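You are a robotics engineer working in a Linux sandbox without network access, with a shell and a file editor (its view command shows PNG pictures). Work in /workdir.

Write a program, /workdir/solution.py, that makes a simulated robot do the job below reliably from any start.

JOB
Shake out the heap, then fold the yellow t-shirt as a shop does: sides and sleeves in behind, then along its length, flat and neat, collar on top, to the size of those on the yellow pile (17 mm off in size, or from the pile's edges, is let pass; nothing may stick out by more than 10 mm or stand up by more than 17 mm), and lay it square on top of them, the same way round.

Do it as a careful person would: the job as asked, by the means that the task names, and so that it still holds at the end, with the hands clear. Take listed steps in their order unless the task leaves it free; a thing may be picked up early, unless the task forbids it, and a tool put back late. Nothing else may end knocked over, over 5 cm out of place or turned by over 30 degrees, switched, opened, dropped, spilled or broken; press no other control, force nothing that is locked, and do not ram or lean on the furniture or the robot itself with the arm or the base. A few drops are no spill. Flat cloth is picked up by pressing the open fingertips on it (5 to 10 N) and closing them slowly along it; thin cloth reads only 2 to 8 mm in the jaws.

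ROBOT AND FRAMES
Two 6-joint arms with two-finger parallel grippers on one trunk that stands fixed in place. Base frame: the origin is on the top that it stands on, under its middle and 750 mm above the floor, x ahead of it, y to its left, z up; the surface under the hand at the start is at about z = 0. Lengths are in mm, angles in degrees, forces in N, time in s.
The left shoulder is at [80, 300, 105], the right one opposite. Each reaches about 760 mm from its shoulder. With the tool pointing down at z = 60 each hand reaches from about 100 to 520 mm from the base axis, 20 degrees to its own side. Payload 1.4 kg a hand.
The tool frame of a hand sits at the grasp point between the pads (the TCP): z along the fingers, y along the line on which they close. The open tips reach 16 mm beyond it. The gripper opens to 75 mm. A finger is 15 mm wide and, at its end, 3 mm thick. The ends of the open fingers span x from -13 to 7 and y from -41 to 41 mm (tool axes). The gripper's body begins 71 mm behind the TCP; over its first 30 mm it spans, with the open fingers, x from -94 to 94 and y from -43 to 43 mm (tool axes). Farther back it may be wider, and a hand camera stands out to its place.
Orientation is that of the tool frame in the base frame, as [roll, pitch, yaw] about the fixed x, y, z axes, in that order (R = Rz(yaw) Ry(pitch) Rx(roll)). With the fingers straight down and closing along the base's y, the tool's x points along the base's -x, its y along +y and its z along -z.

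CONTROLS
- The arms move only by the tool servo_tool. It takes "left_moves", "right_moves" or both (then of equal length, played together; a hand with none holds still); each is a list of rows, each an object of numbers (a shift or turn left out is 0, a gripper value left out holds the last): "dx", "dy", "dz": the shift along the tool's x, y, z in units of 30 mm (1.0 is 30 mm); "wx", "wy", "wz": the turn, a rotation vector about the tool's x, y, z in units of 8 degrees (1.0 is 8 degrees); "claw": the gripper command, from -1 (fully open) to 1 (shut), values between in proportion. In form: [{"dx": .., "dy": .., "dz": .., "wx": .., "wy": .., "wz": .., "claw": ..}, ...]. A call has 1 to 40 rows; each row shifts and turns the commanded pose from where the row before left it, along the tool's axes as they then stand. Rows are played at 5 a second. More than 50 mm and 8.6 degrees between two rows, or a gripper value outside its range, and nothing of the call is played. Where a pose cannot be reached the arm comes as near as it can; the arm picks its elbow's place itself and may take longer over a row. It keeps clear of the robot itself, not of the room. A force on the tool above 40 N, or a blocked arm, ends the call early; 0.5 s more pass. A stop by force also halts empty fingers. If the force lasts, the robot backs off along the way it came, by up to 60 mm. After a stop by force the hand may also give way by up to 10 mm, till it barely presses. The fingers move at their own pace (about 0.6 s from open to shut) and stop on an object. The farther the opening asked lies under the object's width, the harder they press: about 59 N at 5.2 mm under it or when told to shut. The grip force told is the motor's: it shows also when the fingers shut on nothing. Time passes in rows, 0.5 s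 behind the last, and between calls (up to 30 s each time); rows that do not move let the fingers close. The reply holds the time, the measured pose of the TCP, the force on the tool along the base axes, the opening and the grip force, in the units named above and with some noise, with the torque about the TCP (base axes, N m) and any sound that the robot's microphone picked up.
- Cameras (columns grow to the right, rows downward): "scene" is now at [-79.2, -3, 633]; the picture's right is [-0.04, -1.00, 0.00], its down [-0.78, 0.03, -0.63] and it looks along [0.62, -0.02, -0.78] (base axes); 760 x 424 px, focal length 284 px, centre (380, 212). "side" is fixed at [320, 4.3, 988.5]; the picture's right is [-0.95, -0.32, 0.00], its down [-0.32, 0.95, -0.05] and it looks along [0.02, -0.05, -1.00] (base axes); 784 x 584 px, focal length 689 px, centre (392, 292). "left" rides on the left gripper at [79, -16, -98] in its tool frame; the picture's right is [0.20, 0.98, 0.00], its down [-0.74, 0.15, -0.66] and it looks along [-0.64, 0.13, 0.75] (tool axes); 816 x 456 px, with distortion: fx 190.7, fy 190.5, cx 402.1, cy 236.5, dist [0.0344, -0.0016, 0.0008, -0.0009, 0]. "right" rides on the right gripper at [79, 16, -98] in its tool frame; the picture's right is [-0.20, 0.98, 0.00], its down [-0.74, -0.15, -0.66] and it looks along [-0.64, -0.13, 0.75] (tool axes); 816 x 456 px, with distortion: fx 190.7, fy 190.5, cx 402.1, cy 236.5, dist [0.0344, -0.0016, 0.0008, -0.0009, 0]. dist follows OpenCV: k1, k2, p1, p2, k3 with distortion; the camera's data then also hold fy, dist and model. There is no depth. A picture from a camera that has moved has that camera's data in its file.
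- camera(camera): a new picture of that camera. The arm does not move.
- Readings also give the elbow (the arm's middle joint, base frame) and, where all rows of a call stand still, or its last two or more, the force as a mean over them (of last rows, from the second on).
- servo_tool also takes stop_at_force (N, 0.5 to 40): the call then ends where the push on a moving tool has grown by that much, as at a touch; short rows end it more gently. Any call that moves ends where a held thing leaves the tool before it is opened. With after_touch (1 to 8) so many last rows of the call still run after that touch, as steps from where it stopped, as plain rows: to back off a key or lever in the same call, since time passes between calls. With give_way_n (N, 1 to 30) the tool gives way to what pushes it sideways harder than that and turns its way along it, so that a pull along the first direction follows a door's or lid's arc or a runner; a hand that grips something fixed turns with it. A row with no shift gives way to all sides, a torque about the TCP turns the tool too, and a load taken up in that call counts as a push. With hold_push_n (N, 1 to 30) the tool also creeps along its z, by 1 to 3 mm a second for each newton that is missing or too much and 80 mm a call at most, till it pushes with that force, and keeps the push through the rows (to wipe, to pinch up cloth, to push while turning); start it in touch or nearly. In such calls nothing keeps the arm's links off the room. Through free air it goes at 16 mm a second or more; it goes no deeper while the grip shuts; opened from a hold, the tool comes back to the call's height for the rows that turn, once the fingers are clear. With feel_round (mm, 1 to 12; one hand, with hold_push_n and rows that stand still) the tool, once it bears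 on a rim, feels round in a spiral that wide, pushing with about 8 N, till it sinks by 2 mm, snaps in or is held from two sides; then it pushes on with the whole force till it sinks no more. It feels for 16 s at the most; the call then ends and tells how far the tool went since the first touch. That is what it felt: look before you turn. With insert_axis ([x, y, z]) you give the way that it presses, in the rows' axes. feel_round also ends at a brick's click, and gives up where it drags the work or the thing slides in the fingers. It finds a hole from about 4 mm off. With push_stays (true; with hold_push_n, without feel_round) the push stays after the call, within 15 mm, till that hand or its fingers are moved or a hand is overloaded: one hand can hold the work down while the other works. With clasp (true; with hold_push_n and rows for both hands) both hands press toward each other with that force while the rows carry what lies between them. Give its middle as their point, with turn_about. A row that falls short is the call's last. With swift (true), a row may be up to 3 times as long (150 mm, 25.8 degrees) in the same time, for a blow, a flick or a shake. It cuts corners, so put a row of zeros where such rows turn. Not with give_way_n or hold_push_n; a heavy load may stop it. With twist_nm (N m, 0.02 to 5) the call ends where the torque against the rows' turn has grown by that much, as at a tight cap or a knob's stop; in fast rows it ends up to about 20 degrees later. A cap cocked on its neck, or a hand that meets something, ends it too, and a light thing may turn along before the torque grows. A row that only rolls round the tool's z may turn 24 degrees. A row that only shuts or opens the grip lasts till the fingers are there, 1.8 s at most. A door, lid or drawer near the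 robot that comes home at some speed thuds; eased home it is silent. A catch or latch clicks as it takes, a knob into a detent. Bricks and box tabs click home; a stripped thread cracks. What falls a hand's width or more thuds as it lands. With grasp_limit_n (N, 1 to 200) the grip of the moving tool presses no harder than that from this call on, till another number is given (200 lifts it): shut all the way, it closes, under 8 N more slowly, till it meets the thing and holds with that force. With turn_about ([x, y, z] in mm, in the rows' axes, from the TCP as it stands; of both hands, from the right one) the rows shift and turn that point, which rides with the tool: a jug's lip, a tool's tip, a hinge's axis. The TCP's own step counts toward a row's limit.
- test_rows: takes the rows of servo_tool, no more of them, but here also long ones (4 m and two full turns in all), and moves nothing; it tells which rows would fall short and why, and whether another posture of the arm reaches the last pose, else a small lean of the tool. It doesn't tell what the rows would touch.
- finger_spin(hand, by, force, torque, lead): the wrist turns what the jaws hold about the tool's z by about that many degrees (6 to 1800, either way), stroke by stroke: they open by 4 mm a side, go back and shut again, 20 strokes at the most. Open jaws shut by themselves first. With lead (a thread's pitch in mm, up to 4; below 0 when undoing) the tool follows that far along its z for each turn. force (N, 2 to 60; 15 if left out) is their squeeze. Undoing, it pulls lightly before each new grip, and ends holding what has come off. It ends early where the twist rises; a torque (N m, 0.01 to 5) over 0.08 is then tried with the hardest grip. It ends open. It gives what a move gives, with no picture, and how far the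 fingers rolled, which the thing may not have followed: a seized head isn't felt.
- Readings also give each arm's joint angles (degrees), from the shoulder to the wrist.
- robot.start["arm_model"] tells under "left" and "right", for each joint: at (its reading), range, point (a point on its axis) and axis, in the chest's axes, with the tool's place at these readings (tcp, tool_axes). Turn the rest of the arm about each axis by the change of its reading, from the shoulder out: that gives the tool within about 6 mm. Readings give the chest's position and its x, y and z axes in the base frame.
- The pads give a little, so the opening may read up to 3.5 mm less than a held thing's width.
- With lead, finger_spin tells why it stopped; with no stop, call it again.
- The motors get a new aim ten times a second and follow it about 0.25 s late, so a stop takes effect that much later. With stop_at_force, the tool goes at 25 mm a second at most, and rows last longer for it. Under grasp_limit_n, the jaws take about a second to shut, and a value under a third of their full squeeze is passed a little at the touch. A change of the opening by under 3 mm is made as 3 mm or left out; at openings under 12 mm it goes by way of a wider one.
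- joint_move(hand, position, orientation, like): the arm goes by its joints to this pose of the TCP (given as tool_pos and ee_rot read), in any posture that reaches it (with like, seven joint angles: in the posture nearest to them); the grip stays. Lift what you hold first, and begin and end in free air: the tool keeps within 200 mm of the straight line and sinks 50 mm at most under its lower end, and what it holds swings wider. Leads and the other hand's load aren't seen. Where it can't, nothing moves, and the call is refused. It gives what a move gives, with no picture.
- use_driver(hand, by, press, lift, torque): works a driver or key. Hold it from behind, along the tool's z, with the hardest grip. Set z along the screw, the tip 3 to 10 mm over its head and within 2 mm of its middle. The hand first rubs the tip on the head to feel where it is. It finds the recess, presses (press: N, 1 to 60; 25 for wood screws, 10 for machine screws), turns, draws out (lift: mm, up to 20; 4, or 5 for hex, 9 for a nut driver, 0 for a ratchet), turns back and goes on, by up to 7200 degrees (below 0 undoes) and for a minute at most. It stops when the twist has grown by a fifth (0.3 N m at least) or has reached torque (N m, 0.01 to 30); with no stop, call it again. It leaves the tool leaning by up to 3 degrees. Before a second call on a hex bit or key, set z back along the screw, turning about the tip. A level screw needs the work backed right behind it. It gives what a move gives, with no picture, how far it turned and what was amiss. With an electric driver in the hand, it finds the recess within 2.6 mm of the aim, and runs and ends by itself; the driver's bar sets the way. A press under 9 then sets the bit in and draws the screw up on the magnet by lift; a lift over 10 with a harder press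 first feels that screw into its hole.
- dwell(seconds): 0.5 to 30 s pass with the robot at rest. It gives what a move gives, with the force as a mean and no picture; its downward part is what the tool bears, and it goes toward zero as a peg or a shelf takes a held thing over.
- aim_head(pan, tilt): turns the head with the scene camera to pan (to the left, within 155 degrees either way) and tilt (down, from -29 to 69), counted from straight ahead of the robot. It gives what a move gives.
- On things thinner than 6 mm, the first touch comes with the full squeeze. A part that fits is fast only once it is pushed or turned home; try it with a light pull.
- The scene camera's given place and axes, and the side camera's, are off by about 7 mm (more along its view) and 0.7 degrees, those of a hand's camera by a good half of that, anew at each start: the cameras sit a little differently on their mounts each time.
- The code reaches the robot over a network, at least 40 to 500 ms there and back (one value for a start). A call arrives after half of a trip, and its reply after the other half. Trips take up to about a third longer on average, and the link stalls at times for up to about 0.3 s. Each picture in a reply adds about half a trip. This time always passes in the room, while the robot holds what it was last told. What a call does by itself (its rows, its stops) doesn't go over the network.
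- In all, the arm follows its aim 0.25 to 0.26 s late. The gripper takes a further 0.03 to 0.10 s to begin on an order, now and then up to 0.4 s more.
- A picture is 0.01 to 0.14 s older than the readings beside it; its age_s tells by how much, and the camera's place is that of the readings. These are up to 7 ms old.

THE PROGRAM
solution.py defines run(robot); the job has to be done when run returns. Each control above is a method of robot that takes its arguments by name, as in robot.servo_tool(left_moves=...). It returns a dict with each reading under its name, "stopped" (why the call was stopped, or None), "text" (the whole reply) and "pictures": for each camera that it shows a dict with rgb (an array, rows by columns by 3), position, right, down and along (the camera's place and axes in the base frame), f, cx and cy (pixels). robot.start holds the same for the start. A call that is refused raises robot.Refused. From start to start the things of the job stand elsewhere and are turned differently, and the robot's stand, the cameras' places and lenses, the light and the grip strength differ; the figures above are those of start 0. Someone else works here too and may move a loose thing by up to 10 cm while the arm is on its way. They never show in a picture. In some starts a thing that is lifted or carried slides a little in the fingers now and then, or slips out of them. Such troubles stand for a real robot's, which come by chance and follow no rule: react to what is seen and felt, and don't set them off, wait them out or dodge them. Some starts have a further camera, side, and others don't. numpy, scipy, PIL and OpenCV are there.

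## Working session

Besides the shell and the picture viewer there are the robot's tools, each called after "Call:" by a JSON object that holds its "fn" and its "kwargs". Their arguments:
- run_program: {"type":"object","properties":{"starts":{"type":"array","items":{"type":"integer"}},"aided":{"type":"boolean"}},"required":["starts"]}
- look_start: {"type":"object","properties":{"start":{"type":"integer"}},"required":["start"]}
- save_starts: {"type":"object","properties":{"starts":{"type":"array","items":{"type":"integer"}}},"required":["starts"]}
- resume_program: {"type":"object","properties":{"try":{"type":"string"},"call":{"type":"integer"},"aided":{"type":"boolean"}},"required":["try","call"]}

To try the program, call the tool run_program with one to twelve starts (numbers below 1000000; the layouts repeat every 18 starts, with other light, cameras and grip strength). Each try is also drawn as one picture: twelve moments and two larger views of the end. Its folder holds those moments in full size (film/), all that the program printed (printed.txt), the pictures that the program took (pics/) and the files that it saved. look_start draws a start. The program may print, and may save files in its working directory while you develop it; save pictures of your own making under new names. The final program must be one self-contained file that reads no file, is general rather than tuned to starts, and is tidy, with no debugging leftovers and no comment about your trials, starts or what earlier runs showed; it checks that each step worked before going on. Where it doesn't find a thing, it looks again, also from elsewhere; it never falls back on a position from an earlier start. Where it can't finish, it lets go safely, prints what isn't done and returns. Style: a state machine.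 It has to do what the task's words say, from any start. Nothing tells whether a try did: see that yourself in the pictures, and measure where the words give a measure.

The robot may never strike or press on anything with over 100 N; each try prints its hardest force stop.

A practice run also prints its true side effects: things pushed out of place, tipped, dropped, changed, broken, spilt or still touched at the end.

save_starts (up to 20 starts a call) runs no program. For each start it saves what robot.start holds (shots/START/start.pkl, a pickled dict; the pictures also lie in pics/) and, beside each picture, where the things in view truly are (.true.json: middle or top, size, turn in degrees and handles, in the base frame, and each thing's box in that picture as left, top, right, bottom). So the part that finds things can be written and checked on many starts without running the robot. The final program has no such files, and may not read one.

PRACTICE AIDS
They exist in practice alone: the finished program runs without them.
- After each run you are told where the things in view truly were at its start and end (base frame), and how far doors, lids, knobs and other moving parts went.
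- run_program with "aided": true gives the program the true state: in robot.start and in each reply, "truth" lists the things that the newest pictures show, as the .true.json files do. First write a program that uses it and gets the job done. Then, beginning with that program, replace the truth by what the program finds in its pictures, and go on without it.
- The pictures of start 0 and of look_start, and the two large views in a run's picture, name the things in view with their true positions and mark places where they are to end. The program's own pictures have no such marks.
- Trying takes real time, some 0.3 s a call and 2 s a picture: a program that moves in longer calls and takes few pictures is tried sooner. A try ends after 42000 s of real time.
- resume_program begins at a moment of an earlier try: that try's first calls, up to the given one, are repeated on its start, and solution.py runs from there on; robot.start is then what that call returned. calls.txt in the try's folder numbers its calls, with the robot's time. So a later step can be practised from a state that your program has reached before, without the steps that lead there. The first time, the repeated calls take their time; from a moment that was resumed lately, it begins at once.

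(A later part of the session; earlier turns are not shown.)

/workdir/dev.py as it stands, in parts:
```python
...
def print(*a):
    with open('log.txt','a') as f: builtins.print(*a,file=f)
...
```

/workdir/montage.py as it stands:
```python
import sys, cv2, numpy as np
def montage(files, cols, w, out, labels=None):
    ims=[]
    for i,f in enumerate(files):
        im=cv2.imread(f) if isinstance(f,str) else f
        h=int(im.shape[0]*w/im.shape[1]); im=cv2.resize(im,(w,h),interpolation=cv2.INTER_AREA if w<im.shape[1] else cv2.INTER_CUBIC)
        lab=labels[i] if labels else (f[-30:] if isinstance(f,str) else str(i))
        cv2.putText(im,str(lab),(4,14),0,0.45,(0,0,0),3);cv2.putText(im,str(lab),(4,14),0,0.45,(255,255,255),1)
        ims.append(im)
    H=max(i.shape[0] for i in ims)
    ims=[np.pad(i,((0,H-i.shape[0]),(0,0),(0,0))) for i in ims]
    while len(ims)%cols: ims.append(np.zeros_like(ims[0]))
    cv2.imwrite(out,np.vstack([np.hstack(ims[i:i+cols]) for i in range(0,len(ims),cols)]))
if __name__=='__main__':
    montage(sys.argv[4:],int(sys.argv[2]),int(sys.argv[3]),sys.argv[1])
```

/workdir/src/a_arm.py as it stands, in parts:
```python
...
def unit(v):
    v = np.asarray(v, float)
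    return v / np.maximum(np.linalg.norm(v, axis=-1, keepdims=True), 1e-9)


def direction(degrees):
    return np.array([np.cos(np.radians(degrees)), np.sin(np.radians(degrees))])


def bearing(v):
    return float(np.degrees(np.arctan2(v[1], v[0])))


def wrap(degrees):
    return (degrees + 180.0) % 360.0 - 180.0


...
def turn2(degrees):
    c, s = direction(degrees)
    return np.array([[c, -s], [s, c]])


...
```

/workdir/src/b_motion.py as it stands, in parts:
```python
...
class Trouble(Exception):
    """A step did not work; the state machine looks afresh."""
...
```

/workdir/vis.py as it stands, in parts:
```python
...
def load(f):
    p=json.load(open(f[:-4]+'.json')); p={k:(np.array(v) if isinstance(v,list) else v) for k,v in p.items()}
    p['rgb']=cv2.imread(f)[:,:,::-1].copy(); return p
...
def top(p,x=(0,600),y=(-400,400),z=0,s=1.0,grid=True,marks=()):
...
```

View /workdir/v/a.png

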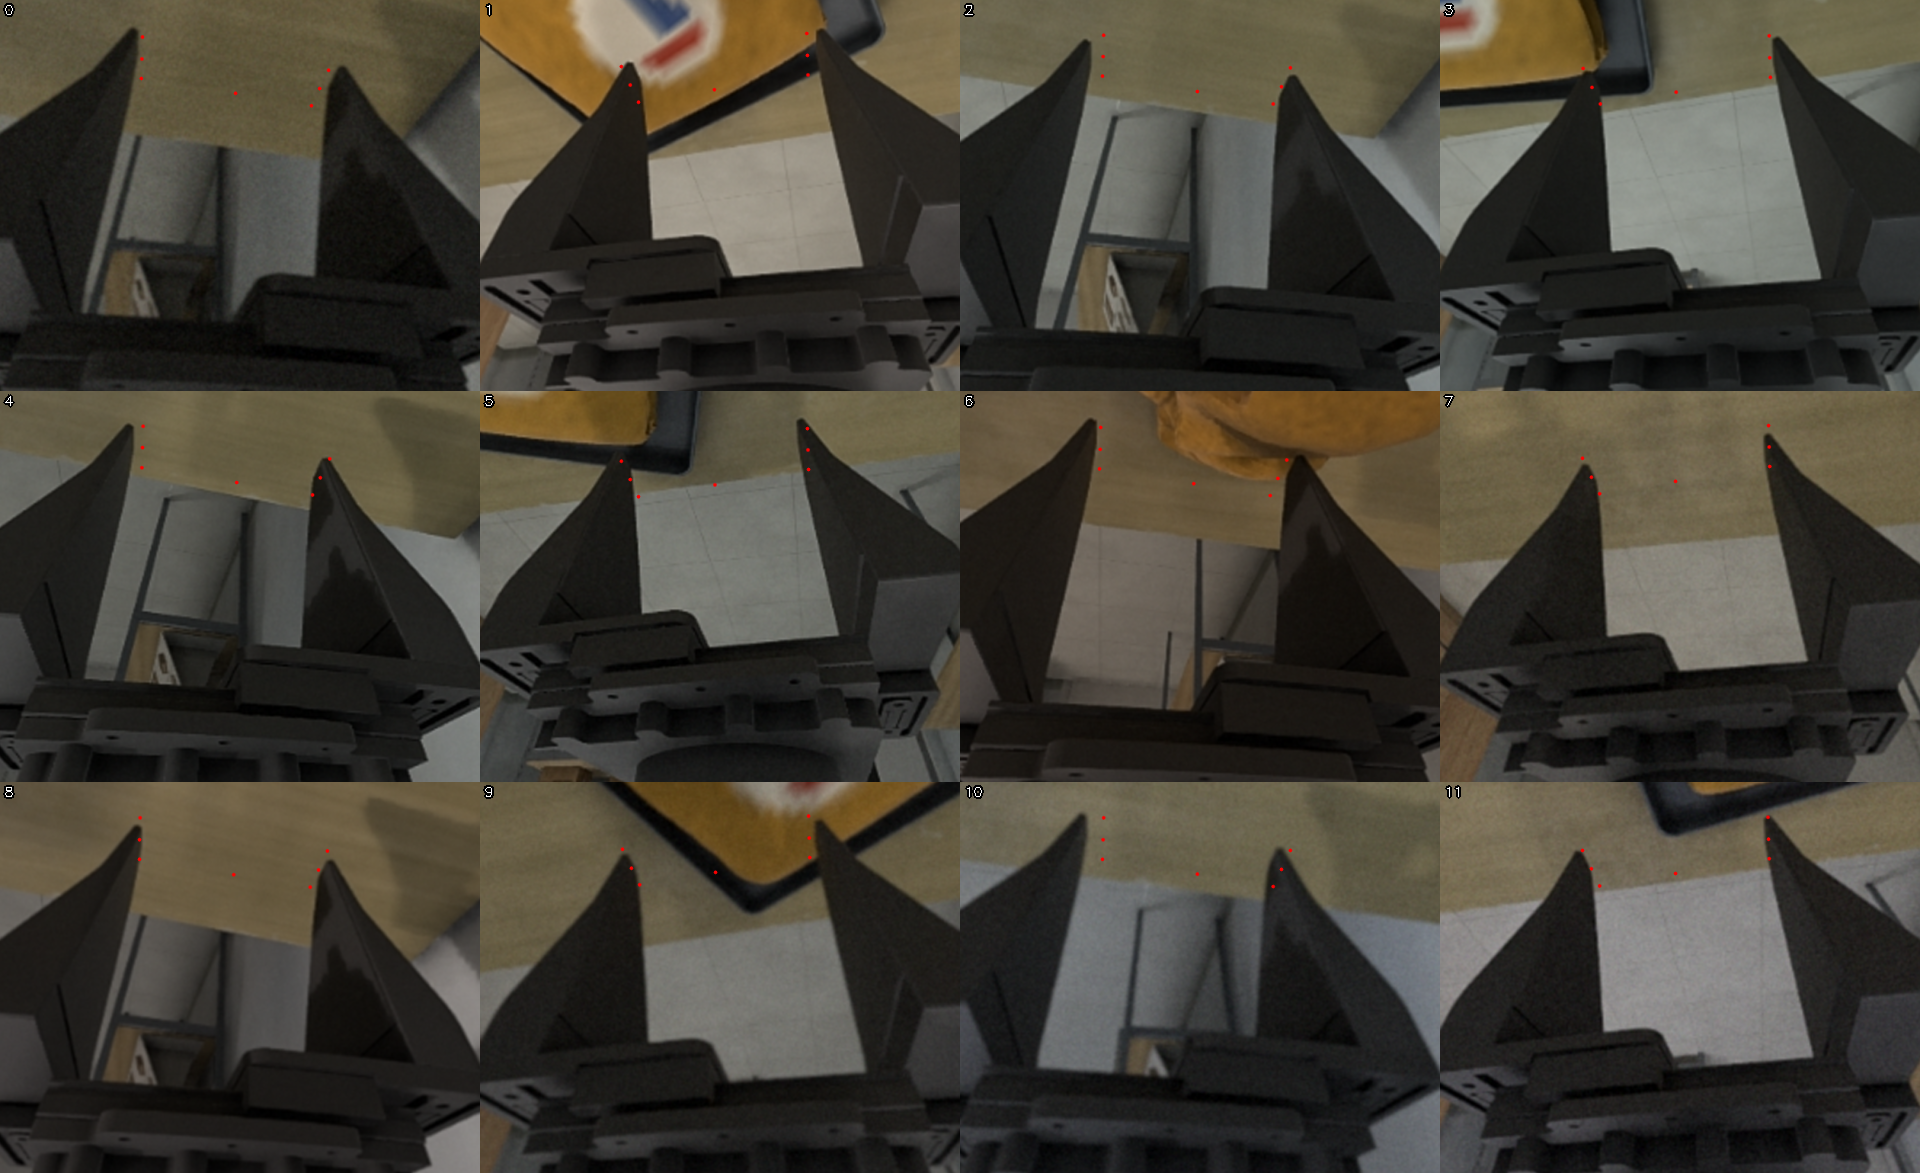

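```bash
cd /workdir && python3 - <<'E'
from vis import *
from montage import montage
ims=[];lab=[]
for r in ('012','013','014','017','019','021'):
    fs=sorted(glob.glob(f'runs/{r}_start26/pics/*.png')); print(r,[f[-13:-4] for f in fs])
for r in ('017','019','021'): print(open(f'runs/{r}_start26/log.txt').read())
E
```

```text
012 ['/032_side', '033_scene', '042_scene', '044_scene', '049_scene', '/050_side']
013 ['/051_side', '061_scene', '063_scene']
014 ['065_scene', '069_scene', '/070_side', '072_scene', '/073_side']
017 ['/076_side', '/081_left', '089_right', '/094_side', '/098_left', '/100_side', '101_scene']
019 ['103_scene', '107_scene', '/109_left', '/111_side', '112_scene']
021 ['114_scene', '/116_left', '/118_left', '/120_left', '/124_left', '/126_left', '/128_left', '/130_side']
#1 [2s c0.3+0.0 t=105.2] servo_tool   | l8 [147, 150, 77] e[2, 1, 2] a[0, 0, 0] F[2, 0, 1] g30.4/0
#2 [55s c0.0+0.0 t=113.8] servo_tool   | l15 [146, 48, 30] e[1, 0, 2] a[0, 0, 0] F[0, 0, 1] g1.9/56
#3 [63s c0.0+0.0 t=116.6] servo_tool   | l10 [393, 200, 76] e[1, 0, 1] a[0, 0, 0] F[1, -1, -1] g29.8/0
#4 [64s c0.0+0.0 t=] camera left  [[116, -144, 13], [123, 46, 21], [411, 204, 10], [465, -198, 8]] n[540, 9, 2] open 0.85 top 30.0
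#5 [132s c0.1+0.0 t=126.4] servo_tool   | l19 [394, -11, 35] e[2, 1, 3] a[7, -7, 0] F[-2, 2, 0] g2.2/56
#6 [146s c0.0+0.0 t=129.8] servo_tool   | l12 [330, 330, 229] e[0, 0, -1] a[30, 3, 6] F[0, -1, 1] g24.3/0 | r12 [332, -330, 231] e[2, 0, 1] a[30, -3, -6] F[-3, 1, -4] g74.9/0
#7 [148s c0.0+0.0 t=132.0] servo_tool   | r8 [147, -144, 78] e[2, -2, 3] a[0, 0, 0] F[3, 2, 2] g30.4/0
#8 [183s c0.0+0.0 t=136.3] servo_tool   | r15 [145, -46, 33] e[0, 2, 5] a[0, 0, 0] F[2, 3, 0] g2.9/56
#9 [197s c0.0+0.0 t=139.1] servo_tool   | r10 [387, -200, 78] e[2, 0, 3] a[0, 0, 0] F[-5, -1, -2] g29.8/0
#10 [198s c0.0+0.0 t=] camera right  [[114, -29, 19], [125, 31, 13], [409, -8, 9], [417, -217, 10]] n[533, 4, 8] open 0.66 top 40.0
#11 [237s c0.1+0.0 t=144.3] servo_tool   | r20 [386, 22, 39] e[1, 2, 7] a[7, 7, 0] F[1, 2, 2] g2.6/56
#12 [274s c0.0+0.0 t=152.1] servo_tool   | l12 [330, 330, 229] e[0, 0, -1] a[30, 3, 6] F[0, 0, 0] g24.3/0 | r12 [333, -330, 230] e[3, 0, 0] a[30, -3, -6] F[1, 0, 1] g24.6/0
#13 [275s c0.0+0.0 t=] camera side  [[121, -14, 13], [125, 31, 13], [408, -8, 7], [384, -1, 45]] n[533, 4, 2] open 0.54 top 47.0
#14 [285s c0.1+0.0 t=156.0] servo_tool   | l15 [123, 72, 23] e[6, -15, 22] a[-10, 6, 30] F[3, 1, 16] g1.6/56 | r15 [118, -66, 21] e[3, 16, 20] a[-6, 9, -6] F[1, -2, 13] g4.2/18
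#15 [314s c0.0+0.0 t=160.8] servo_tool   | l20 [481, 83, 41] e[1, -4, 3] a[10, -17, 30] F[-7, 1, -1] g1.6/56 | r20 [480, -77, 44] e[0, 5, 6] a[10, 17, -30] F[-8, -1, -1] g4.2/17
#16 [316s c0.0+0.0 t=] camera left  [[478, -25, 29], [495, 36, 39], [414, -11, 7], [430, 2, 24]] n[537, 6, 2] open 0.26 top 41.0
#17 [330s c0.0+0.0 t=163.8] servo_tool   | l10 [333, 331, 230] e[3, 1, 0] a[30, 3, 6] F[2, -1, 2] g23.7/0 | r10 [332, -330, 233] e[2, 0, 3] a[30, -3, -6] F[-1, 0, -3] g24.0/0
#18 [331s c0.0+0.0 t=] camera side  [[498, -14, 27], [520, 30, 28], [414, -11, 7], [429, 3, 25]] n[537, 6, 2] open 0.26 top 57.0
#19 [331s c0.0+0.0 t=] camera scene  [[498, -14, 27], [520, 30, 28], [414, -11, 7], [429, 3, 25]] n[537, 6, 2] open 0.26 top 57.0

#1 [113s c0.3+0.1 t=178.6] servo_tool   | l21 [367, 77, 25] e[19, -9, 23] a[0, -28, -90] F[-1, 2, 8] g6.7/31 | r21 [366, -67, 23] e[18, 11, 21] a[0, 28, 90] F[0, -1, 8] g7.7/10
#2 [168s c0.2+0.0 t=182.2] servo_tool   | l14 [241, 82, 290] e[1, -2, 0] a[8, -54, -85] F[2, 0, 2] g6.7/30 | r14 [236, -76, 286] e[-4, 0, -4] a[7, 54, 85] F[2, 0, 0] g4.5/56
#3 [171s c0.0+0.0 t=] camera scene  [[245, -38, 81], [233, 47, 107], [216, -12, 208], [262, 21, 212]] n[194, 7, 82] open 0.09 top 304.0
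#4 [219s c0.0+0.0 t=186.0] servo_tool   | l15 [437, 83, 37] e[-3, -1, 2] a[0, -28, -90] F[-3, 0, 0] g6.7/31 | r15 [436, -75, 38] e[-4, 1, 3] a[0, 28, 90] F[-4, -1, 0] g4.5/56
#5 [221s c0.0+0.0 t=] camera left  [[304, -59, 5], [294, 57, 2], [367, -15, 29], [384, 9, 4]] n[261, -2, 2] open 0.26 top 45.0
#6 [233s c0.0+0.0 t=190.2] servo_tool   | l16 [328, 330, 228] e[-2, 0, -2] a[30, 3, 6] F[-2, 0, -2] g29.4/0 | r16 [330, -331, 228] e[0, -1, -2] a[30, -3, -6] F[2, 0, 0] g29.4/0
#7 [234s c0.0+0.0 t=] camera side  [[305, -60, 4], [294, 56, 1], [365, -15, 29], [384, 9, 5]] n[259, -1, 2] open 0.28 top 43.0
#8 [234s c0.0+0.0 t=] camera scene  [[305, -60, 4], [294, 56, 1], [365, -15, 29], [384, 9, 5]] n[259, -1, 2] open 0.28 top 43.0

#1 [1s c0.4+0.0 t=193.1] servo_tool   | l9 [432, -33, 135] e[2, 2, 5] a[20, -13, 0] F[4, -3, 3] g74.9/0
#2 [2s c0.0+0.0 t=] camera left  [[305, -60, 4], [294, 56, 1], [365, -15, 29], [384, 9, 5]] n[259, -1, 2] open 0.28 top 43.0
#3 [3s c0.0+0.0 t=194.2] servo_tool   | l2 [432, 34, 131] e[2, -1, 1] a[13, -6, 0] F[8, -6, 3] g74.9/0
#4 [3s c0.0+0.0 t=] camera left  [[305, -60, 4], [294, 56, 1], [365, -15, 29], [384, 9, 5]] n[259, -1, 2] open 0.28 top 43.0
#5 [4s c0.0+0.0 t=195.6] servo_tool   | l2 [477, 2, 132] e[2, 2, 2] a[21, -12, 0] F[6, -4, 3] g74.9/0
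#6 [4s c0.0+0.0 t=] camera left  [[305, -60, 4], [294, 56, 1], [365, -15, 29], [384, 9, 5]] n[259, -1, 2] open 0.28 top 43.0
#7 [33s c0.2+0.0 t=201.4] servo_tool   | l24 [453, -60, 76] e[1, 0, 1] a[21, -10, 0] F[-6, 5, -3] g39.4/0
#8 [35s c0.0+0.0 t=202.4] servo_tool   | l2 [434, -38, 131] e[4, -3, 1] a[20, -13, 0] F[5, -4, 3] g39.4/0
#9 [35s c0.0+0.0 t=] camera left  [[305, -60, 4], [294, 56, 1], [370, -17, 29], [389, 7, 5]] n[261, -3, 2] open 0.3 top 40.0
#10 [36s c0.0+0.0 t=203.6] servo_tool   | l2 [434, 33, 128] e[4, -2, -2] a[13, -6, 0] F[1, -1, 0] g39.4/0
#11 [37s c0.0+0.0 t=] camera left  [[305, -60, 4], [294, 56, 1], [370, -17, 29], [389, 7, 5]] n[261, -3, 2] open 0.3 top 40.0
#12 [38s c0.0+0.0 t=204.8] servo_tool   | l2 [478, 2, 132] e[3, 2, 2] a[21, -12, 0] F[-7, 5, -4] g39.4/0
#13 [38s c0.0+0.0 t=] camera left  [[305, -60, 4], [294, 56, 1], [370, -17, 29], [389, 7, 5]] n[261, -3, 2] open 0.3 top 40.0
#14 [39s c0.0+0.0 t=207.3] servo_tool   | l9 [332, 332, 233] e[2, 2, 3] a[30, 3, 6] F[1, 1, 0] g39.4/0 | r9 [330, -330, 230] e[0, 0, 0] a[30, -3, -6] F[-2, 0, -2] g74.9/0
#15 [40s c0.0+0.0 t=] camera side  [[305, -60, 4], [294, 56, 1], [370, -17, 29], [389, 7, 5]] n[261, -3, 2] open 0.3 top 40.0
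```

```bash
cd /workdir && python3 - <<'E'
from vis import *
from montage import montage
ims=[];lab=[]
for f in ('012_start26/pics/050_side','014_start26/pics/073_side','017_start26/pics/094_side','017_start26/pics/100_side','019_start26/pics/111_side','021_start26/pics/130_side'):
    ims.append(top(load(f'runs/{f}.png'),(60,580),(-260,260),3,1.0)); lab.append(f)
for f in ('012_start26/pics/049_scene','014_start26/pics/072_scene','017_start26/pics/101_scene'):
    ims.append(top(load(f'runs/{f}.png'),(60,580),(-260,260),3,1.0)); lab.append(f)
for f in ('012_start26/pics/044_scene','013_start26/pics/063_scene','019_start26/pics/107_scene'):
    ims.append(cv2.imread(f'runs/{f}.png')[0:380,190:570]); lab.append(f)
montage(ims,4,480,'v/a.png',lab)
E
```

```text
(no output)
```

View /workdir/v/a.png

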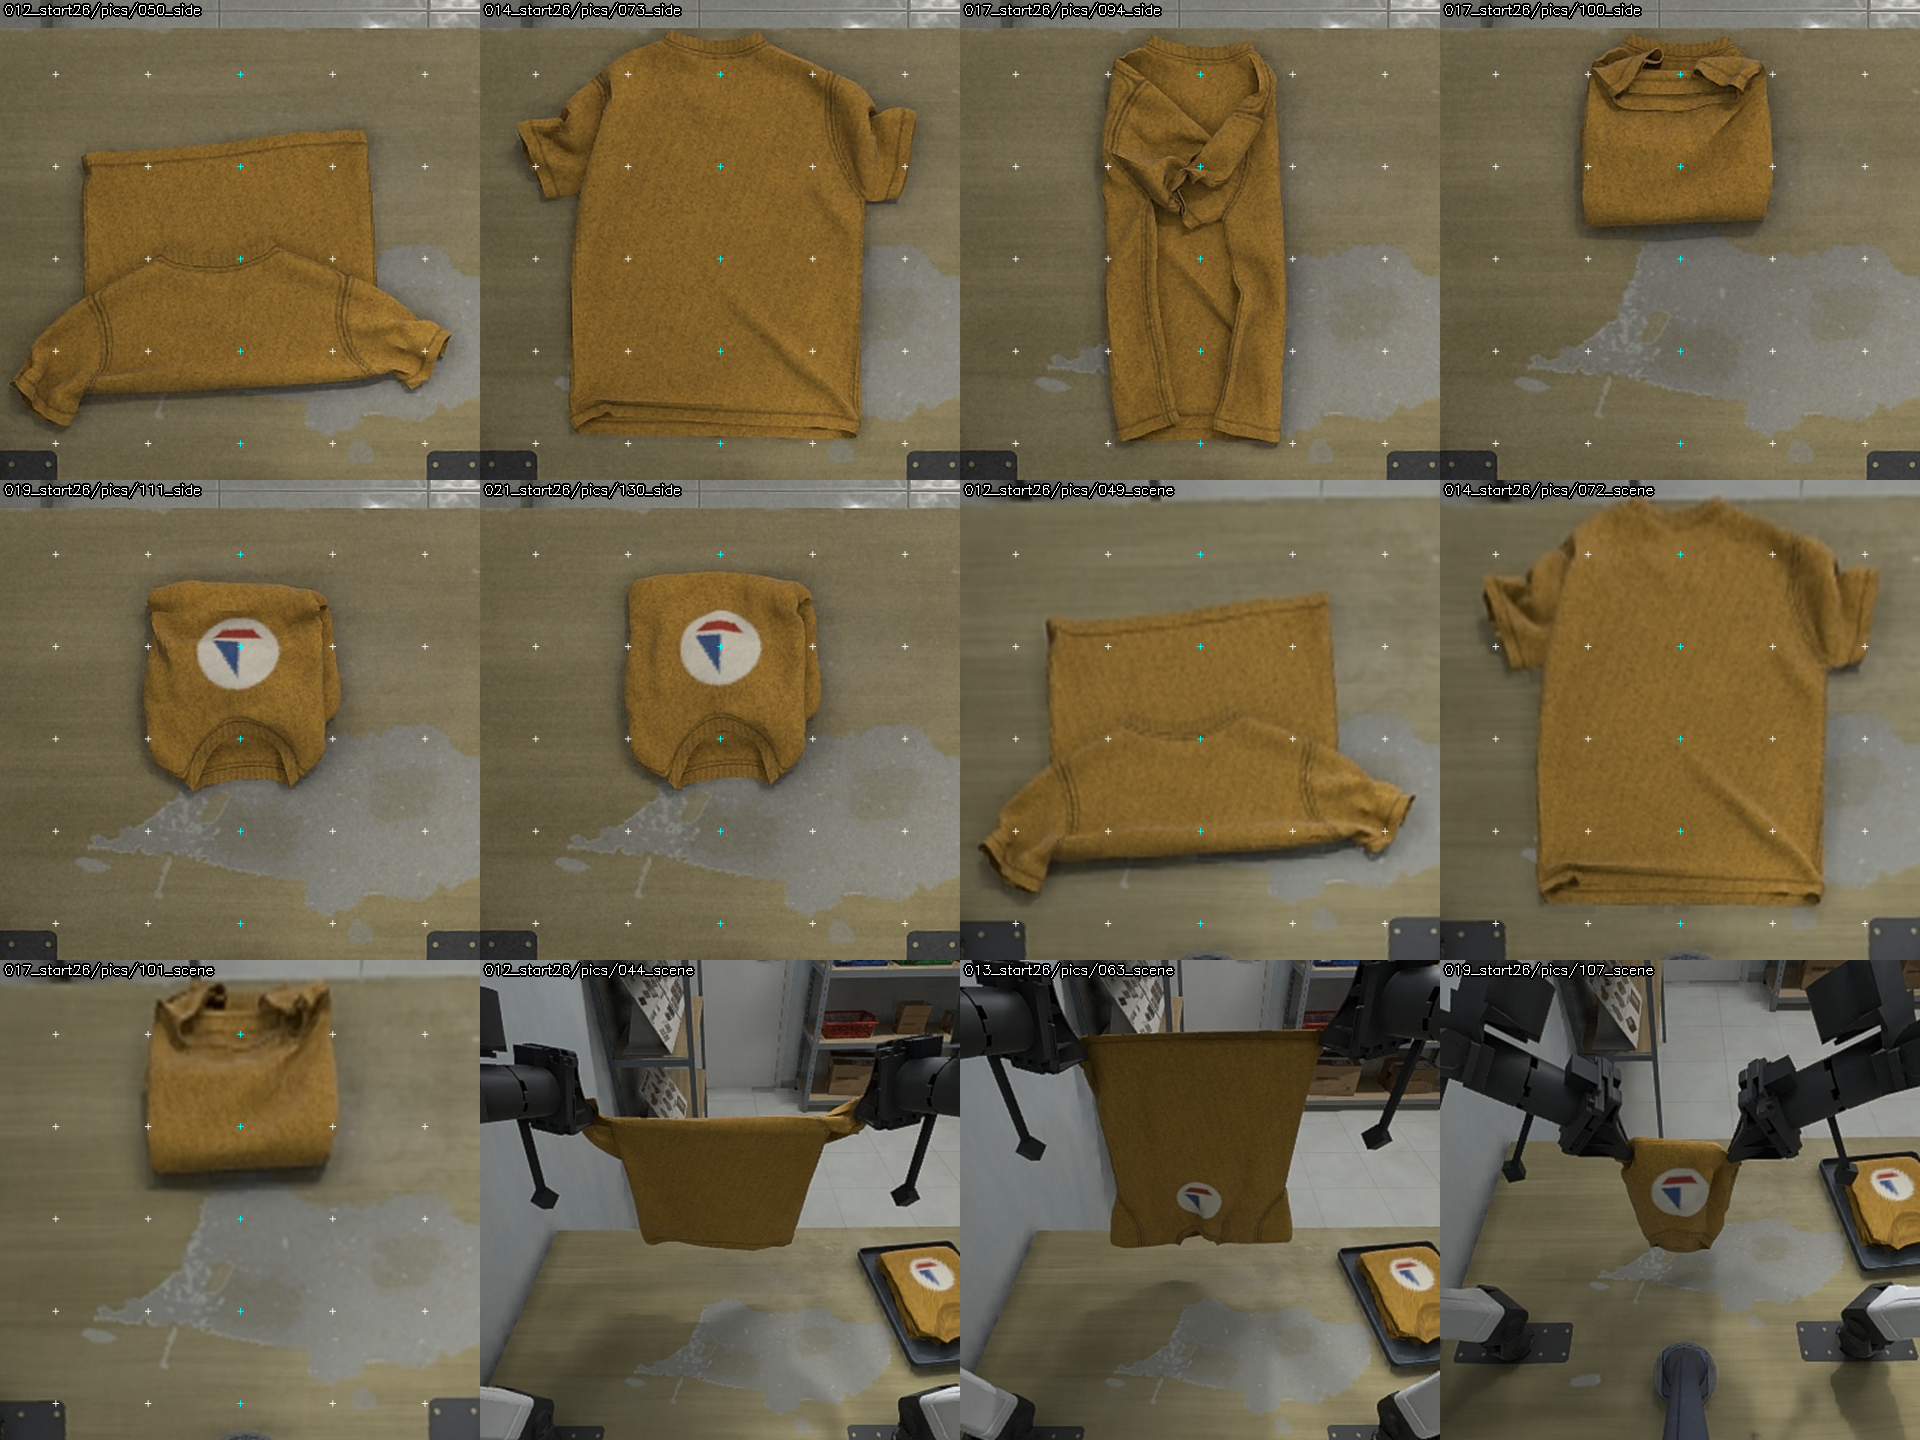

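```bash
cd /workdir && cat > src/c_vision.py <<'E'


# ------------------------------------------------------------------ seeing

class Frame:
    """A place on the table with a heading: u runs along the heading, v to its left."""

    def __init__(self, origin, heading=0.0):
        self.origin, self.heading = np.array(origin[:2], float), float(heading)

    def place(self, uv):
        return self.origin + np.asarray(uv, float) @ turn2(self.heading).T

    def local(self, xy):
        return (np.asarray(xy, float)[..., :2] - self.origin) @ turn2(self.heading)

    def point(self, u, v, z):
        return at(self.place([u, v]), z)

    def moved(self, u, v, turn=0.0):
        return Frame(self.place([u, v]), self.heading + turn)

    def box(self, half_length, half_width):
        return self.place(np.array([[1, 1], [1, -1], [-1, -1], [-1, 1]]) * [half_length, half_width])


def raster(first, second, step):
    return np.stack(np.meshgrid(np.arange(*first, step), np.arange(*second, step), indexing="ij"), -1)


def raised(xy, z):
    return np.concatenate([xy, np.broadcast_to(z, xy.shape[:-1])[..., None]], -1)


def pieces(mask, least=1):
    """The connected pieces of a mask, the largest first."""
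    labels, _ = ndimage.label(mask)
    sizes = np.bincount(labels.ravel())[1:]
    return [labels == k + 1 for k in np.argsort(-sizes)[:8] if sizes[k] >= least]


class View:
    """A picture, sorted by colour into yellow cloth (with its print), wood and dark things."""

    def __init__(self, picture):
        self.picture = picture
        self.position = np.array(picture["position"], float)
        self.axes = np.array([picture["right"], picture["down"], picture["along"]], float)
        rgb = cv2.GaussianBlur(picture["rgb"][..., :3].astype(np.float32), (0, 0), 0.7) + 6
        warmth, redness = np.log(rgb[..., 0] / rgb[..., 2]), np.log(rgb[..., 0] / rgb[..., 1])
        self.light = rgb.mean(-1)
        vivid = warmth[warmth > 0.85]
        level = np.clip(np.median(vivid) - 0.33, 0.6, 0.9) if vivid.size > 300 else 0.72
        yellow = ndimage.binary_opening((warmth > level) & (redness < 0.6 * warmth), np.ones((2, 2)))
        self.wood = (warmth > level - 0.55) & (warmth < level - 0.1) & (redness < 0.3 * warmth + 0.04)
        self.dark = (warmth < level - 0.45) & (self.light < 0.62 * np.median(self.light[self.wood | yellow]))
        self.ink = ((warmth < level - 1.15) | (redness > np.maximum(0.6, 0.75 * warmth))) & (self.light > 20)
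        holes, _ = ndimage.label(ndimage.binary_fill_holes(yellow) & ~yellow)
        self.print = np.isin(holes, np.setdiff1d(holes[self.ink], 0))
        self.cloth = yellow | self.print

    def pixels(self, points):
        p = self.picture
        x, y, z = np.moveaxis((points - self.position) @ self.axes.T, -1, 0)
        x, y = x / np.maximum(z, 1e-3), y / np.maximum(z, 1e-3)
        k1, k2, p1, p2, k3 = p["dist"] if p.get("dist") is not None else np.zeros(5)
        r2 = np.minimum(x * x + y * y, 9.0)
        scale = 1 + r2 * (k1 + r2 * (k2 + r2 * k3))
        u = p["cx"] + p["f"] * (x * scale + 2 * p1 * x * y + p2 * (r2 + 2 * x * x))
        v = p["cy"] + (p.get("fy") or p["f"]) * (y * scale + p1 * (r2 + 2 * y * y) + 2 * p2 * x * y)
        return np.where((z > 1)[..., None], np.clip(np.stack([u, v], -1) - 0.5, -9e3, 9e3), -9e3).astype(np.float32)

    def sample(self, image, points):
        return cv2.remap(image.astype(np.float32), self.pixels(points), None, cv2.INTER_LINEAR)

    def shows(self, mask, points):
        return self.sample(mask, points) > 0.5

    def covers(self, points):
        return self.shows(np.ones_like(self.light), points)

    def ignore(self, points):
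        """Takes no cloth from the part of the picture that these points span."""
        if ((points - self.position) @ self.axes[2]).min() > 20:
            spanned = np.zeros(self.light.shape, np.uint8)
            cv2.fillConvexPoly(spanned, cv2.convexHull(np.round(self.pixels(points)).astype(np.int32)), 1)
            self.cloth, self.print = self.cloth & (spanned == 0), self.print & (spanned == 0)


class Shape:
    """A silhouette as a mask on a raster, with ways to measure its outline."""

    def __init__(self, mask, grid, marked=None):
        self.mask, self.grid = mask, grid
        self.step = grid[1, 0, 0] - grid[0, 0, 0]
        self.points = grid[mask]
        self.area = len(self.points) * self.step ** 2
        self.marks = grid[mask & marked] if marked is not None else grid[:0, 0]
        self.print_area = len(self.marks) * self.step ** 2

    def extent(self, axis):
        return self.points[:, axis].min(), self.points[:, axis].max()

    def tip(self, way, depth=4.0):
        """The point that lies farthest in a direction."""
        along = self.points @ unit(way)
        outer = self.points[along > along.max() - depth]
        middle = outer[np.argmin(np.linalg.norm(outer - np.median(outer, 0), axis=1))]
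        return middle + (along.max() - middle @ unit(way)) * unit(way)

    def border(self, axis, sign, low, high):
        """The outermost points along an axis, for the stretch of the other axis from low to high."""
        mask, grid = (self.mask, self.grid) if axis == 1 else (self.mask.T, self.grid.swapaxes(0, 1))
        mask, grid = (mask[:, ::-1], grid[:, ::-1]) if sign > 0 else (mask, grid)
        lines = np.flatnonzero(mask.any(1) & (grid[:, 0, 1 - axis] >= low) & (grid[:, 0, 1 - axis] <= high))
        if len(lines) < 3:
            raise Trouble("an edge is not where it was expected")
        return grid[lines, mask[lines].argmax(1)] + sign * self.step / 2 * np.eye(2)[axis]

    def edge(self, axis, sign, low, high):
        """A straight edge: its place at the middle of the stretch, and its slope."""
        points = self.border(axis, sign, low, high)
        along, across = points[:, 1 - axis] - (low + high) / 2, points[:, axis]
        half = len(points) // 2
        slope = np.median((across[-half:] - across[:half]) / (along[-half:] - along[:half]))
        return float(np.median(across - slope * along)), float(slope)


def lying(view, frame, u_range, v_range, heights=(4.0,), step=2.0):
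    """The largest piece of cloth in a part of a frame; of a thick thing, what shows at all the heights."""
    grid = raster(u_range, v_range, step)
    mask = np.all([view.shows(view.cloth, raised(frame.place(grid), z)) for z in heights], 0)
    found = pieces(mask, 3000 / step ** 2)
    if not found:
        raise Trouble("no cloth is seen on the table")
    return Shape(found[0], grid, view.shows(view.print, raised(frame.place(grid), max(heights))))


def hanging(view, frame, v_range, top):
    """The cloth that hangs in the upright plane u = 0 of a frame, as v and height."""
    grid = raster(v_range, (-40.0, top), 3.0)
    points = raised(frame.place(grid[..., :1] * [0, 1]), grid[..., 1])
    found = [piece for piece in pieces(view.shows(view.cloth, points), 400) if grid[piece][:, 1].max() > top - 90]
    if not found:
        raise Trouble("no cloth hangs from the hand")
    return Shape(found[0], grid, view.shows(view.print, points))


def table_edges(views):
    """The four edges of the table top, each as its outward normal and its distance from the origin."""
    grid = raster((-900.0, 900.0), (-900.0, 900.0), 6.0)
    radius = np.linalg.norm(grid, axis=-1)
    wood = np.any([view.shows(view.wood, raised(grid, 0.0)) for view in views], 0) & (radius < 900)
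    wood = ndimage.binary_opening(wood, np.ones((5, 5)))
    top = [piece for piece in pieces(wood, 300) if radius[piece].min() < 480]
    if not top:
        raise Trouble("the table top is not seen")
    points = grid[np.any(top, 0)].astype(np.float32)
    hull = cv2.approxPolyDP(cv2.convexHull(points), 8, True)[:, 0]
    sides = hull - np.roll(hull, 1, 0)
    angles, weights = np.degrees(np.arctan2(sides[:, 1], sides[:, 0])), (sides ** 2).sum(1)
    apart = wrap(4 * (angles[:, None] - angles)) / 4
    best = np.argmax(((abs(apart) < 4) * weights).sum(1))
    heading = angles[best] - np.average(apart[best], weights=weights * (abs(apart[best]) < 4))
    normals = [direction(wrap(4 * heading) / 4 + 90 * k) for k in range(4)]
    return [(normal, float(np.percentile(points @ normal, 99.9)) + 3) for normal in normals]


class Folded:
    """A folded shirt: its frame (at its middle, heading from the collar to the fold), length and width."""

    def __init__(self, view, frame, heights):
        for _ in range(3):
            shape = lying(view, frame, (-170, 170), (-150, 150), heights, 1.5)
            (near, far), (right, left) = shape.extent(0), shape.extent(1)
            middle = (left + right) / 2
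            sides = [shape.edge(1, sign, 0.7 * near + 0.3 * far, 0.1 * near + 0.9 * far) for sign in (1, -1)]
            fold = shape.edge(0, 1, middle - 0.33 * (left - right), middle + 0.33 * (left - right))
            self.length, self.width = fold[0] - near, sides[0][0] - sides[1][0]
            turn = np.degrees(np.arctan((sides[0][1] + sides[1][1] - fold[1]) / 3))
            frame = frame.moved((fold[0] + near) / 2, (sides[0][0] + sides[1][0]) / 2, turn)
        self.frame, self.shape = frame, shape


def pile_guess(view):
    """The rough frame of the yellow pile: the piece of cloth with a print on it and a dark tray round it."""
    grid = raster((0.0, 760.0), (-760.0, 760.0), 4.0)
    cloth = view.shows(view.cloth, raised(grid, PILE_TOP - 4)) & view.shows(view.cloth, raised(grid, RIM_TOP))
    dark, marked = view.shows(view.dark, raised(grid, RIM_TOP)), view.shows(view.print, raised(grid, PILE_TOP))
    for piece in pieces(cloth, 25000 / 16):
        away = ndimage.distance_transform_edt(~piece) * 4
        if dark[(away > 6) & (away < 18)].mean() > 0.35 and (piece & marked).sum() > 80:
            middle, _, angle = cv2.minAreaRect(grid[piece].astype(np.float32))
            fold_way = bearing(grid[piece & marked].mean(0) - middle)
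            return Frame(middle, fold_way + wrap(4 * (angle - fold_way)) / 4)
    return None


PILE_TOP, RIM_TOP = 46.0, 22.0
E
cat > /tmp/t1.py <<'E'
import sys,glob,pickle,json,time; sys.path.insert(0,'/workdir')
for f in sorted(glob.glob('/workdir/src/[a-c]_*.py')): exec(open(f).read())
from montage import montage
np.set_printoptions(precision=1,suppress=True,linewidth=200)
def paint(v):
    im=v.picture['rgb'][:,:,::-1].copy()//2
    im[v.wood]+=np.uint8([0,90,0]); im[v.cloth]=(0,200,255); im[v.print]=(255,255,255); im[v.dark]=(120,0,0); im[v.ink]=(255,0,255); return im
if __name__=='__main__':
  ims=[]
  for d in sorted(glob.glob('shots/*'),key=lambda s:int(s[6:])):
    s=pickle.load(open(d+'/start.pkl','rb')); t0=time.process_time(); v=View(s['pictures']['scene'])
    T=json.load(open(d+'/pics/000_side.true.json'))['things']; P=[t for t in T if t['name'].startswith('folded')][0]
    g=pile_guess(v); o=f"{d} L{int(d[6:])%18} "
    if g:
        F=Folded(v,g,(42,22)); o+=f"pile err {F.frame.origin-P['centre'][:2]} {wrap(F.frame.heading-P['yaw']+90):.1f} size {F.length:.0f} {F.width:.0f}"
    e=table_edges([v]); o+=f" | table {bearing(e[0][0]):.0f} {[round(x[1]) for x in e]} cpu {time.process_time()-t0:.2f}"
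    print(o)
    if len(ims)<18: ims.append(paint(v))
  montage(ims,4,480,'v/a.png')
E
python3 /tmp/t1.py
```

```text
shots/0 L0 pile err [0.2 3.5] -0.8 size 212 184 | table -1 [566, 500, 65, 874] cpu 0.07
shots/1 L1  | table -3 [501, 485, 159, 870] cpu 0.04
shots/2 L2  | table 0 [507, 525, -32, 849] cpu 0.04
shots/3 L3 pile err [-14.5   5.7] 1.2 size 211 171 | table 0 [543, 789, 219, 369] cpu 0.06
shots/4 L4 pile err [5.7 2.1] -0.8 size 211 183 | table 3 [579, 524, 48, 852] cpu 0.06
shots/5 L5 pile err [-10.6   4.5] 2.8 size 208 177 | table -2 [501, 633, 187, 794] cpu 0.07
shots/6 L6  | table -1 [534, 488, 189, 861] cpu 0.04
shots/7 L7  | table 0 [489, 423, 110, 540] cpu 0.04
shots/8 L8  | table 9 [608, 375, -38, 843] cpu 0.04
shots/9 L9  | table 0 [501, 429, 249, 897] cpu 0.04
shots/10 L10 pile err [-7.4  9.3] 1.0 size 211 169 | table 0 [549, 879, 201, 400] cpu 0.06
shots/11 L11 pile err [-4.6  5.8] 2.0 size 209 168 | table -13 [643, 657, 24, 813] cpu 0.06
shots/12 L12  | table 25 [653, 653, -128, 660] cpu 0.04
shots/13 L13  | table 0 [537, 405, 213, 895] cpu 0.04
shots/14 L14 pile err [-14.3   4.1] 1.1 size 207 181 | table 16 [542, 540, 162, 835] cpu 0.06
shots/15 L15 pile err [-9.8 -2.8] 0.8 size 214 177 | table 1 [499, 525, 207, 548] cpu 0.06
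shots/16 L16  | table 2 [573, 422, -28, 820] cpu 0.04
shots/17 L17 pile err [-3.9 -4.6] -0.3 size 212 183 | table -1 [510, 540, 106, 862] cpu 0.06
shots/18 L0 pile err [-13.4  10.2] 0.3 size 206 178 | table 9 [588, 484, 66, 750] cpu 0.06
shots/19 L1  | table -2 [516, 486, -37, 821] cpu 0.04
shots/20 L2  | table 0 [490, 538, 265, 324] cpu 0.03
shots/21 L3  | table -0 [553, 786, 198, 389] cpu 0.04
shots/22 L4 pile err [-9.1  4.9] 0.7 size 211 181 | table -1 [545, 536, 217, 256] cpu 0.05
shots/23 L5 pile err [-17.1  -3.4] 1.1 size 208 177 | table -1 [489, 619, 261, 484] cpu 0.05
shots/24 L6  | table -1 [541, 459, 205, 896] cpu 0.03
shots/25 L7  | table 10 [556, 458, 156, 886] cpu 0.03
shots/26 L8  | table 0 [556, 407, 195, 897] cpu 0.03
shots/27 L9  | table -12 [587, 512, -69, 846] cpu 0.04
shots/28 L10  | table 28 [770, 859, -129, 652] cpu 0.04
shots/29 L11 pile err [-5.7 -0.5] 1.3 size 204 165 | table -0 [548, 562, 188, 831] cpu 0.05
shots/30 L12 pile err [ 7.  -8.8] 1.1 size 219 180 | table 1 [571, 688, 202, 470] cpu 0.05
shots/31 L13  | table 0 [568, 447, 200, 814] cpu 0.03
shots/32 L14 pile err [-6.8 -3. ] 0.2 size 208 180 | table 44 [407, 393, 351, 892] cpu 0.05
shots/33 L15 pile err [-11.3  -4.2] 0.3 size 209 172 | table 7 [539, 528, 114, 876] cpu 0.06
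shots/34 L16  | table 10 [609, 431, 64, 786] cpu 0.04
shots/35 L17 pile err [-6.4  4.3] -0.3 size 209 178 | table 0 [502, 524, 247, 335] cpu 0.05
shots/1003 L13  | table 10 [592, 425, 58, 629] cpu 0.03
shots/2011 L13  | table 1 [527, 418, 224, 897] cpu 0.04
shots/3020 L14 pile err [12.7  6.9] 0.2 size 214 187 | table -45 [881, 423, 436, 122] cpu 0.05
shots/4031 L17  | table 16 [598, 544, 55, 699] cpu 0.04
shots/5042 L2  | table -0 [508, 520, 11, 842] cpu 0.04
shots/60053 L5  | table -0 [485, 610, 257, 499] cpu 0.04
shots/70064 L8  | table -18 [676, 546, -41, 834] cpu 0.03
shots/80075 L11 pile err [7.4 9.6] 2.2 size 211 167 | table 0 [562, 552, 73, 838] cpu 0.06
shots/90086 L14 pile err [ 6.9 -6.4] 1.7 size 211 185 | table -45 [894, 405, 430, 363] cpu 0.05
shots/100097 L17  | table 10 [570, 531, 78, 835] cpu 0.03
shots/200108 L2  | table 1 [510, 535, -53, 820] cpu 0.03
shots/300119 L5 pile err [  0.  -12.6] 1.0 size 217 183 | table 0 [514, 634, 259, 510] cpu 0.06
shots/400130 L8  | table -0 [560, 413, 35, 450] cpu 0.04
shots/500141 L11 pile err [-7.3 11.9] 1.9 size 208 168 | table -14 [663, 675, 32, 814] cpu 0.05
shots/600152 L14 pile err [-16.  -2.] 1.3 size 205 179 | table 44 [396, 428, 352, 892] cpu 0.05
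shots/700163 L17 pile err [-16.9  18.3] 0.0 size 205 174 | table 13 [579, 560, 119, 847] cpu 0.05
shots/800174 L2  | table -1 [492, 538, 221, 288] cpu 0.03
shots/900185 L5 pile err [10.6  2.9] 1.2 size 213 177 | table 0 [522, 637, 241, 778] cpu 0.05
shots/950196 L12  | table 23 [641, 678, -72, 724] cpu 0.04
shots/999999 L9  | table 0 [501, 434, 263, 897] cpu 0.03
```

View /workdir/v/a.png

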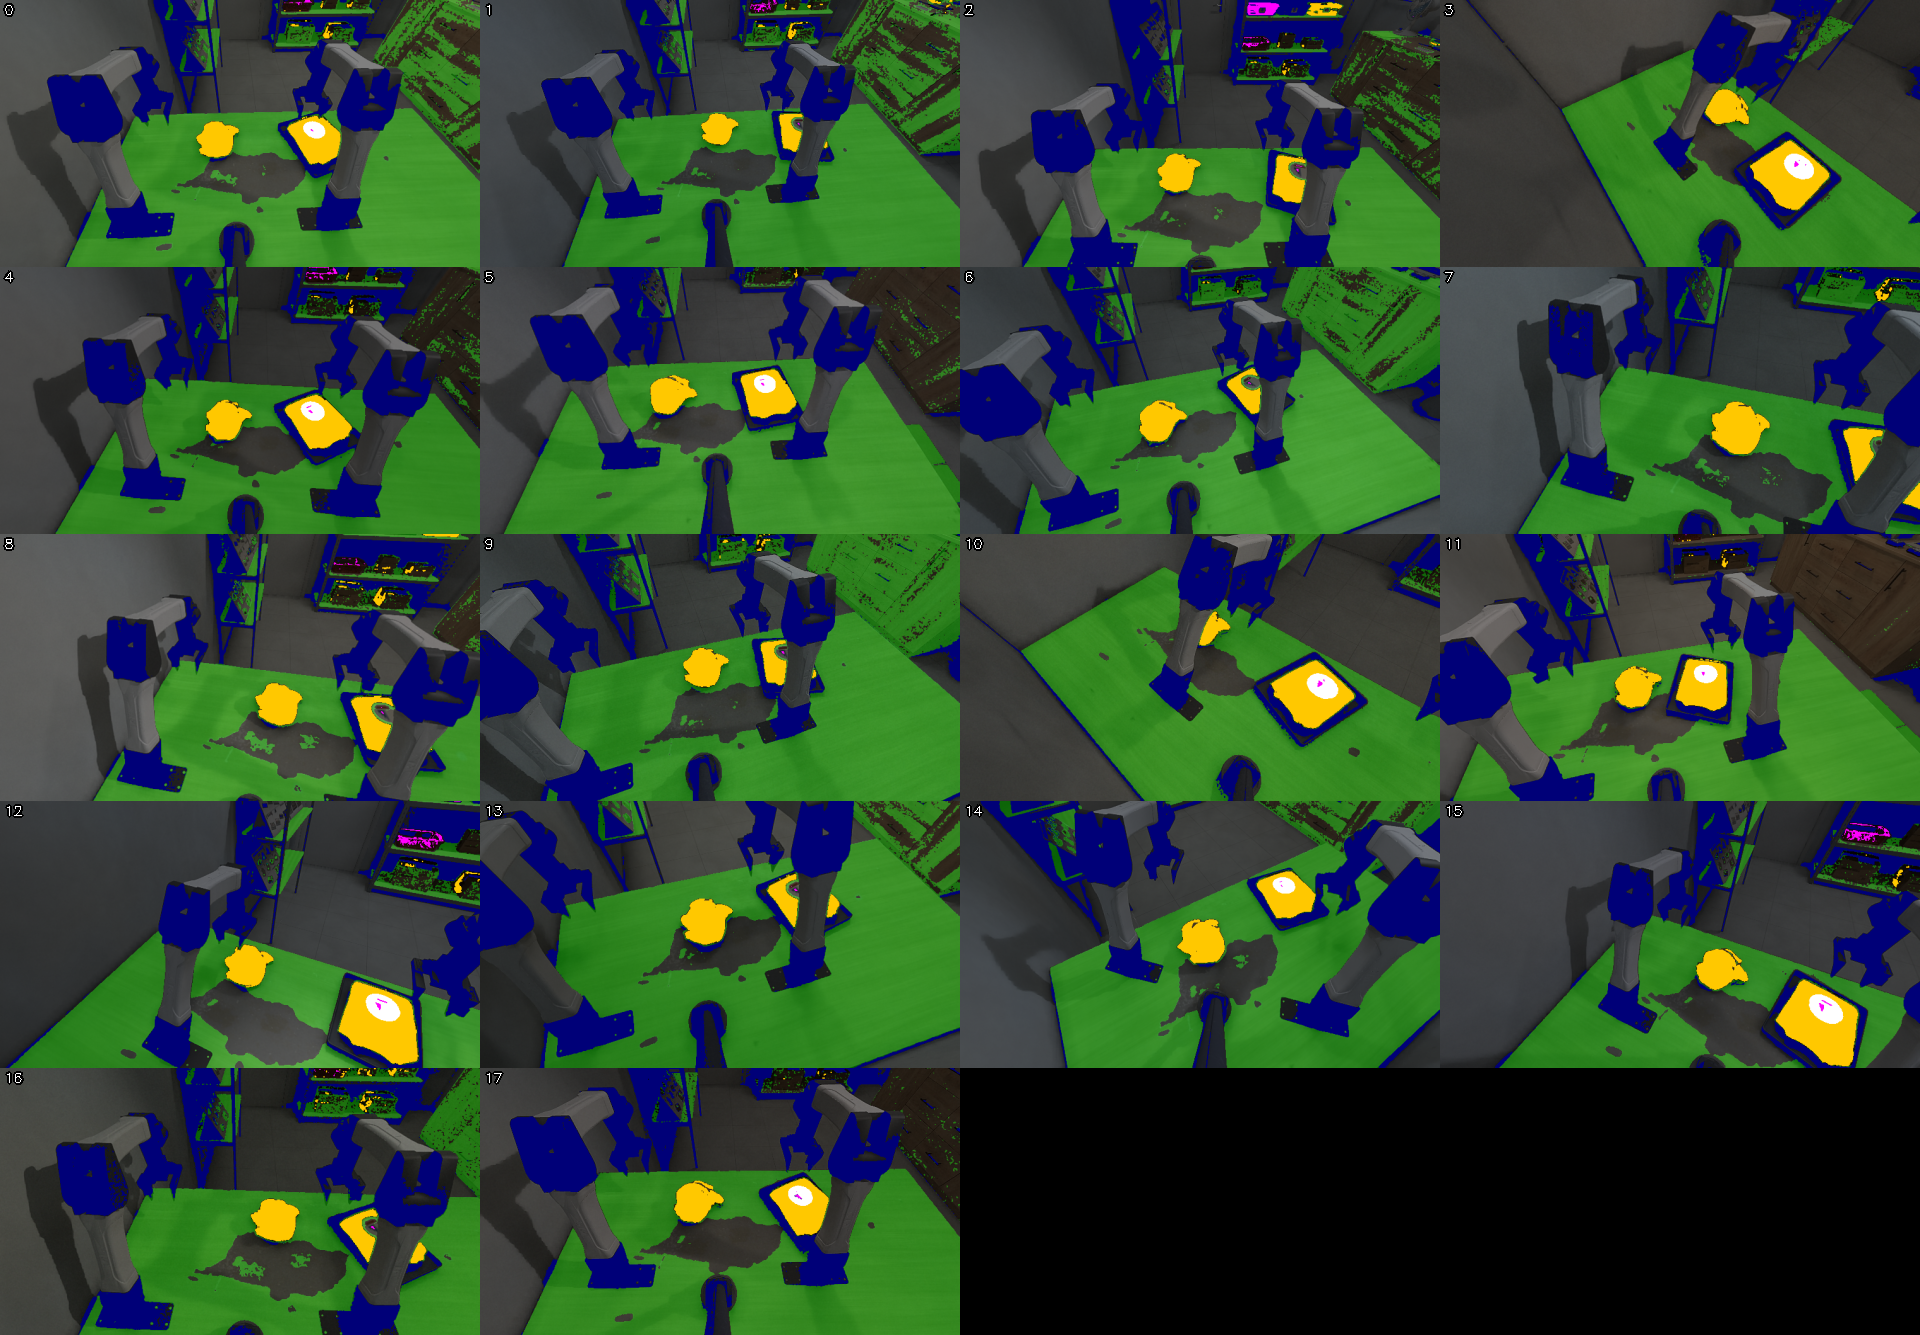

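```bash
cd /workdir && cat > /tmp/t2.py <<'E'
exec(open('/tmp/t1.py').read().split("if __name__")[0])
ims=[]
for i in (3,5,11,15):
    d=f'shots/{i}'; s=pickle.load(open(d+'/start.pkl','rb'))
    T=json.load(open(d+'/pics/000_side.true.json'))['things']; P=[t for t in T if t['name'].startswith('folded')][0]
    F=Frame(P['centre'],P['yaw']-90)
    for cam in ('side','scene'):
        v=View(s['pictures'][cam]); g=raster((-160,160),(-140,140),0.7); pts=raised(F.place(g),40.)
        im=np.dstack([v.sample(v.picture['rgb'][...,k],pts) for k in (2,1,0)]); im=np.clip(im*1.5,0,255).astype(np.uint8)
        m=v.shows(v.cloth,pts); im[m^ndimage.binary_erosion(m)]=(255,0,255)
        b=(abs(g[...,0])<114.5)&(abs(g[...,1])<94.5); im[b^ndimage.binary_erosion(b)]=(0,255,0)
        ims.append(im[::-1,::-1].copy())
montage(ims,4,440,'v/a.png')
E
python3 /tmp/t2.py
```

```text
(no output)
```

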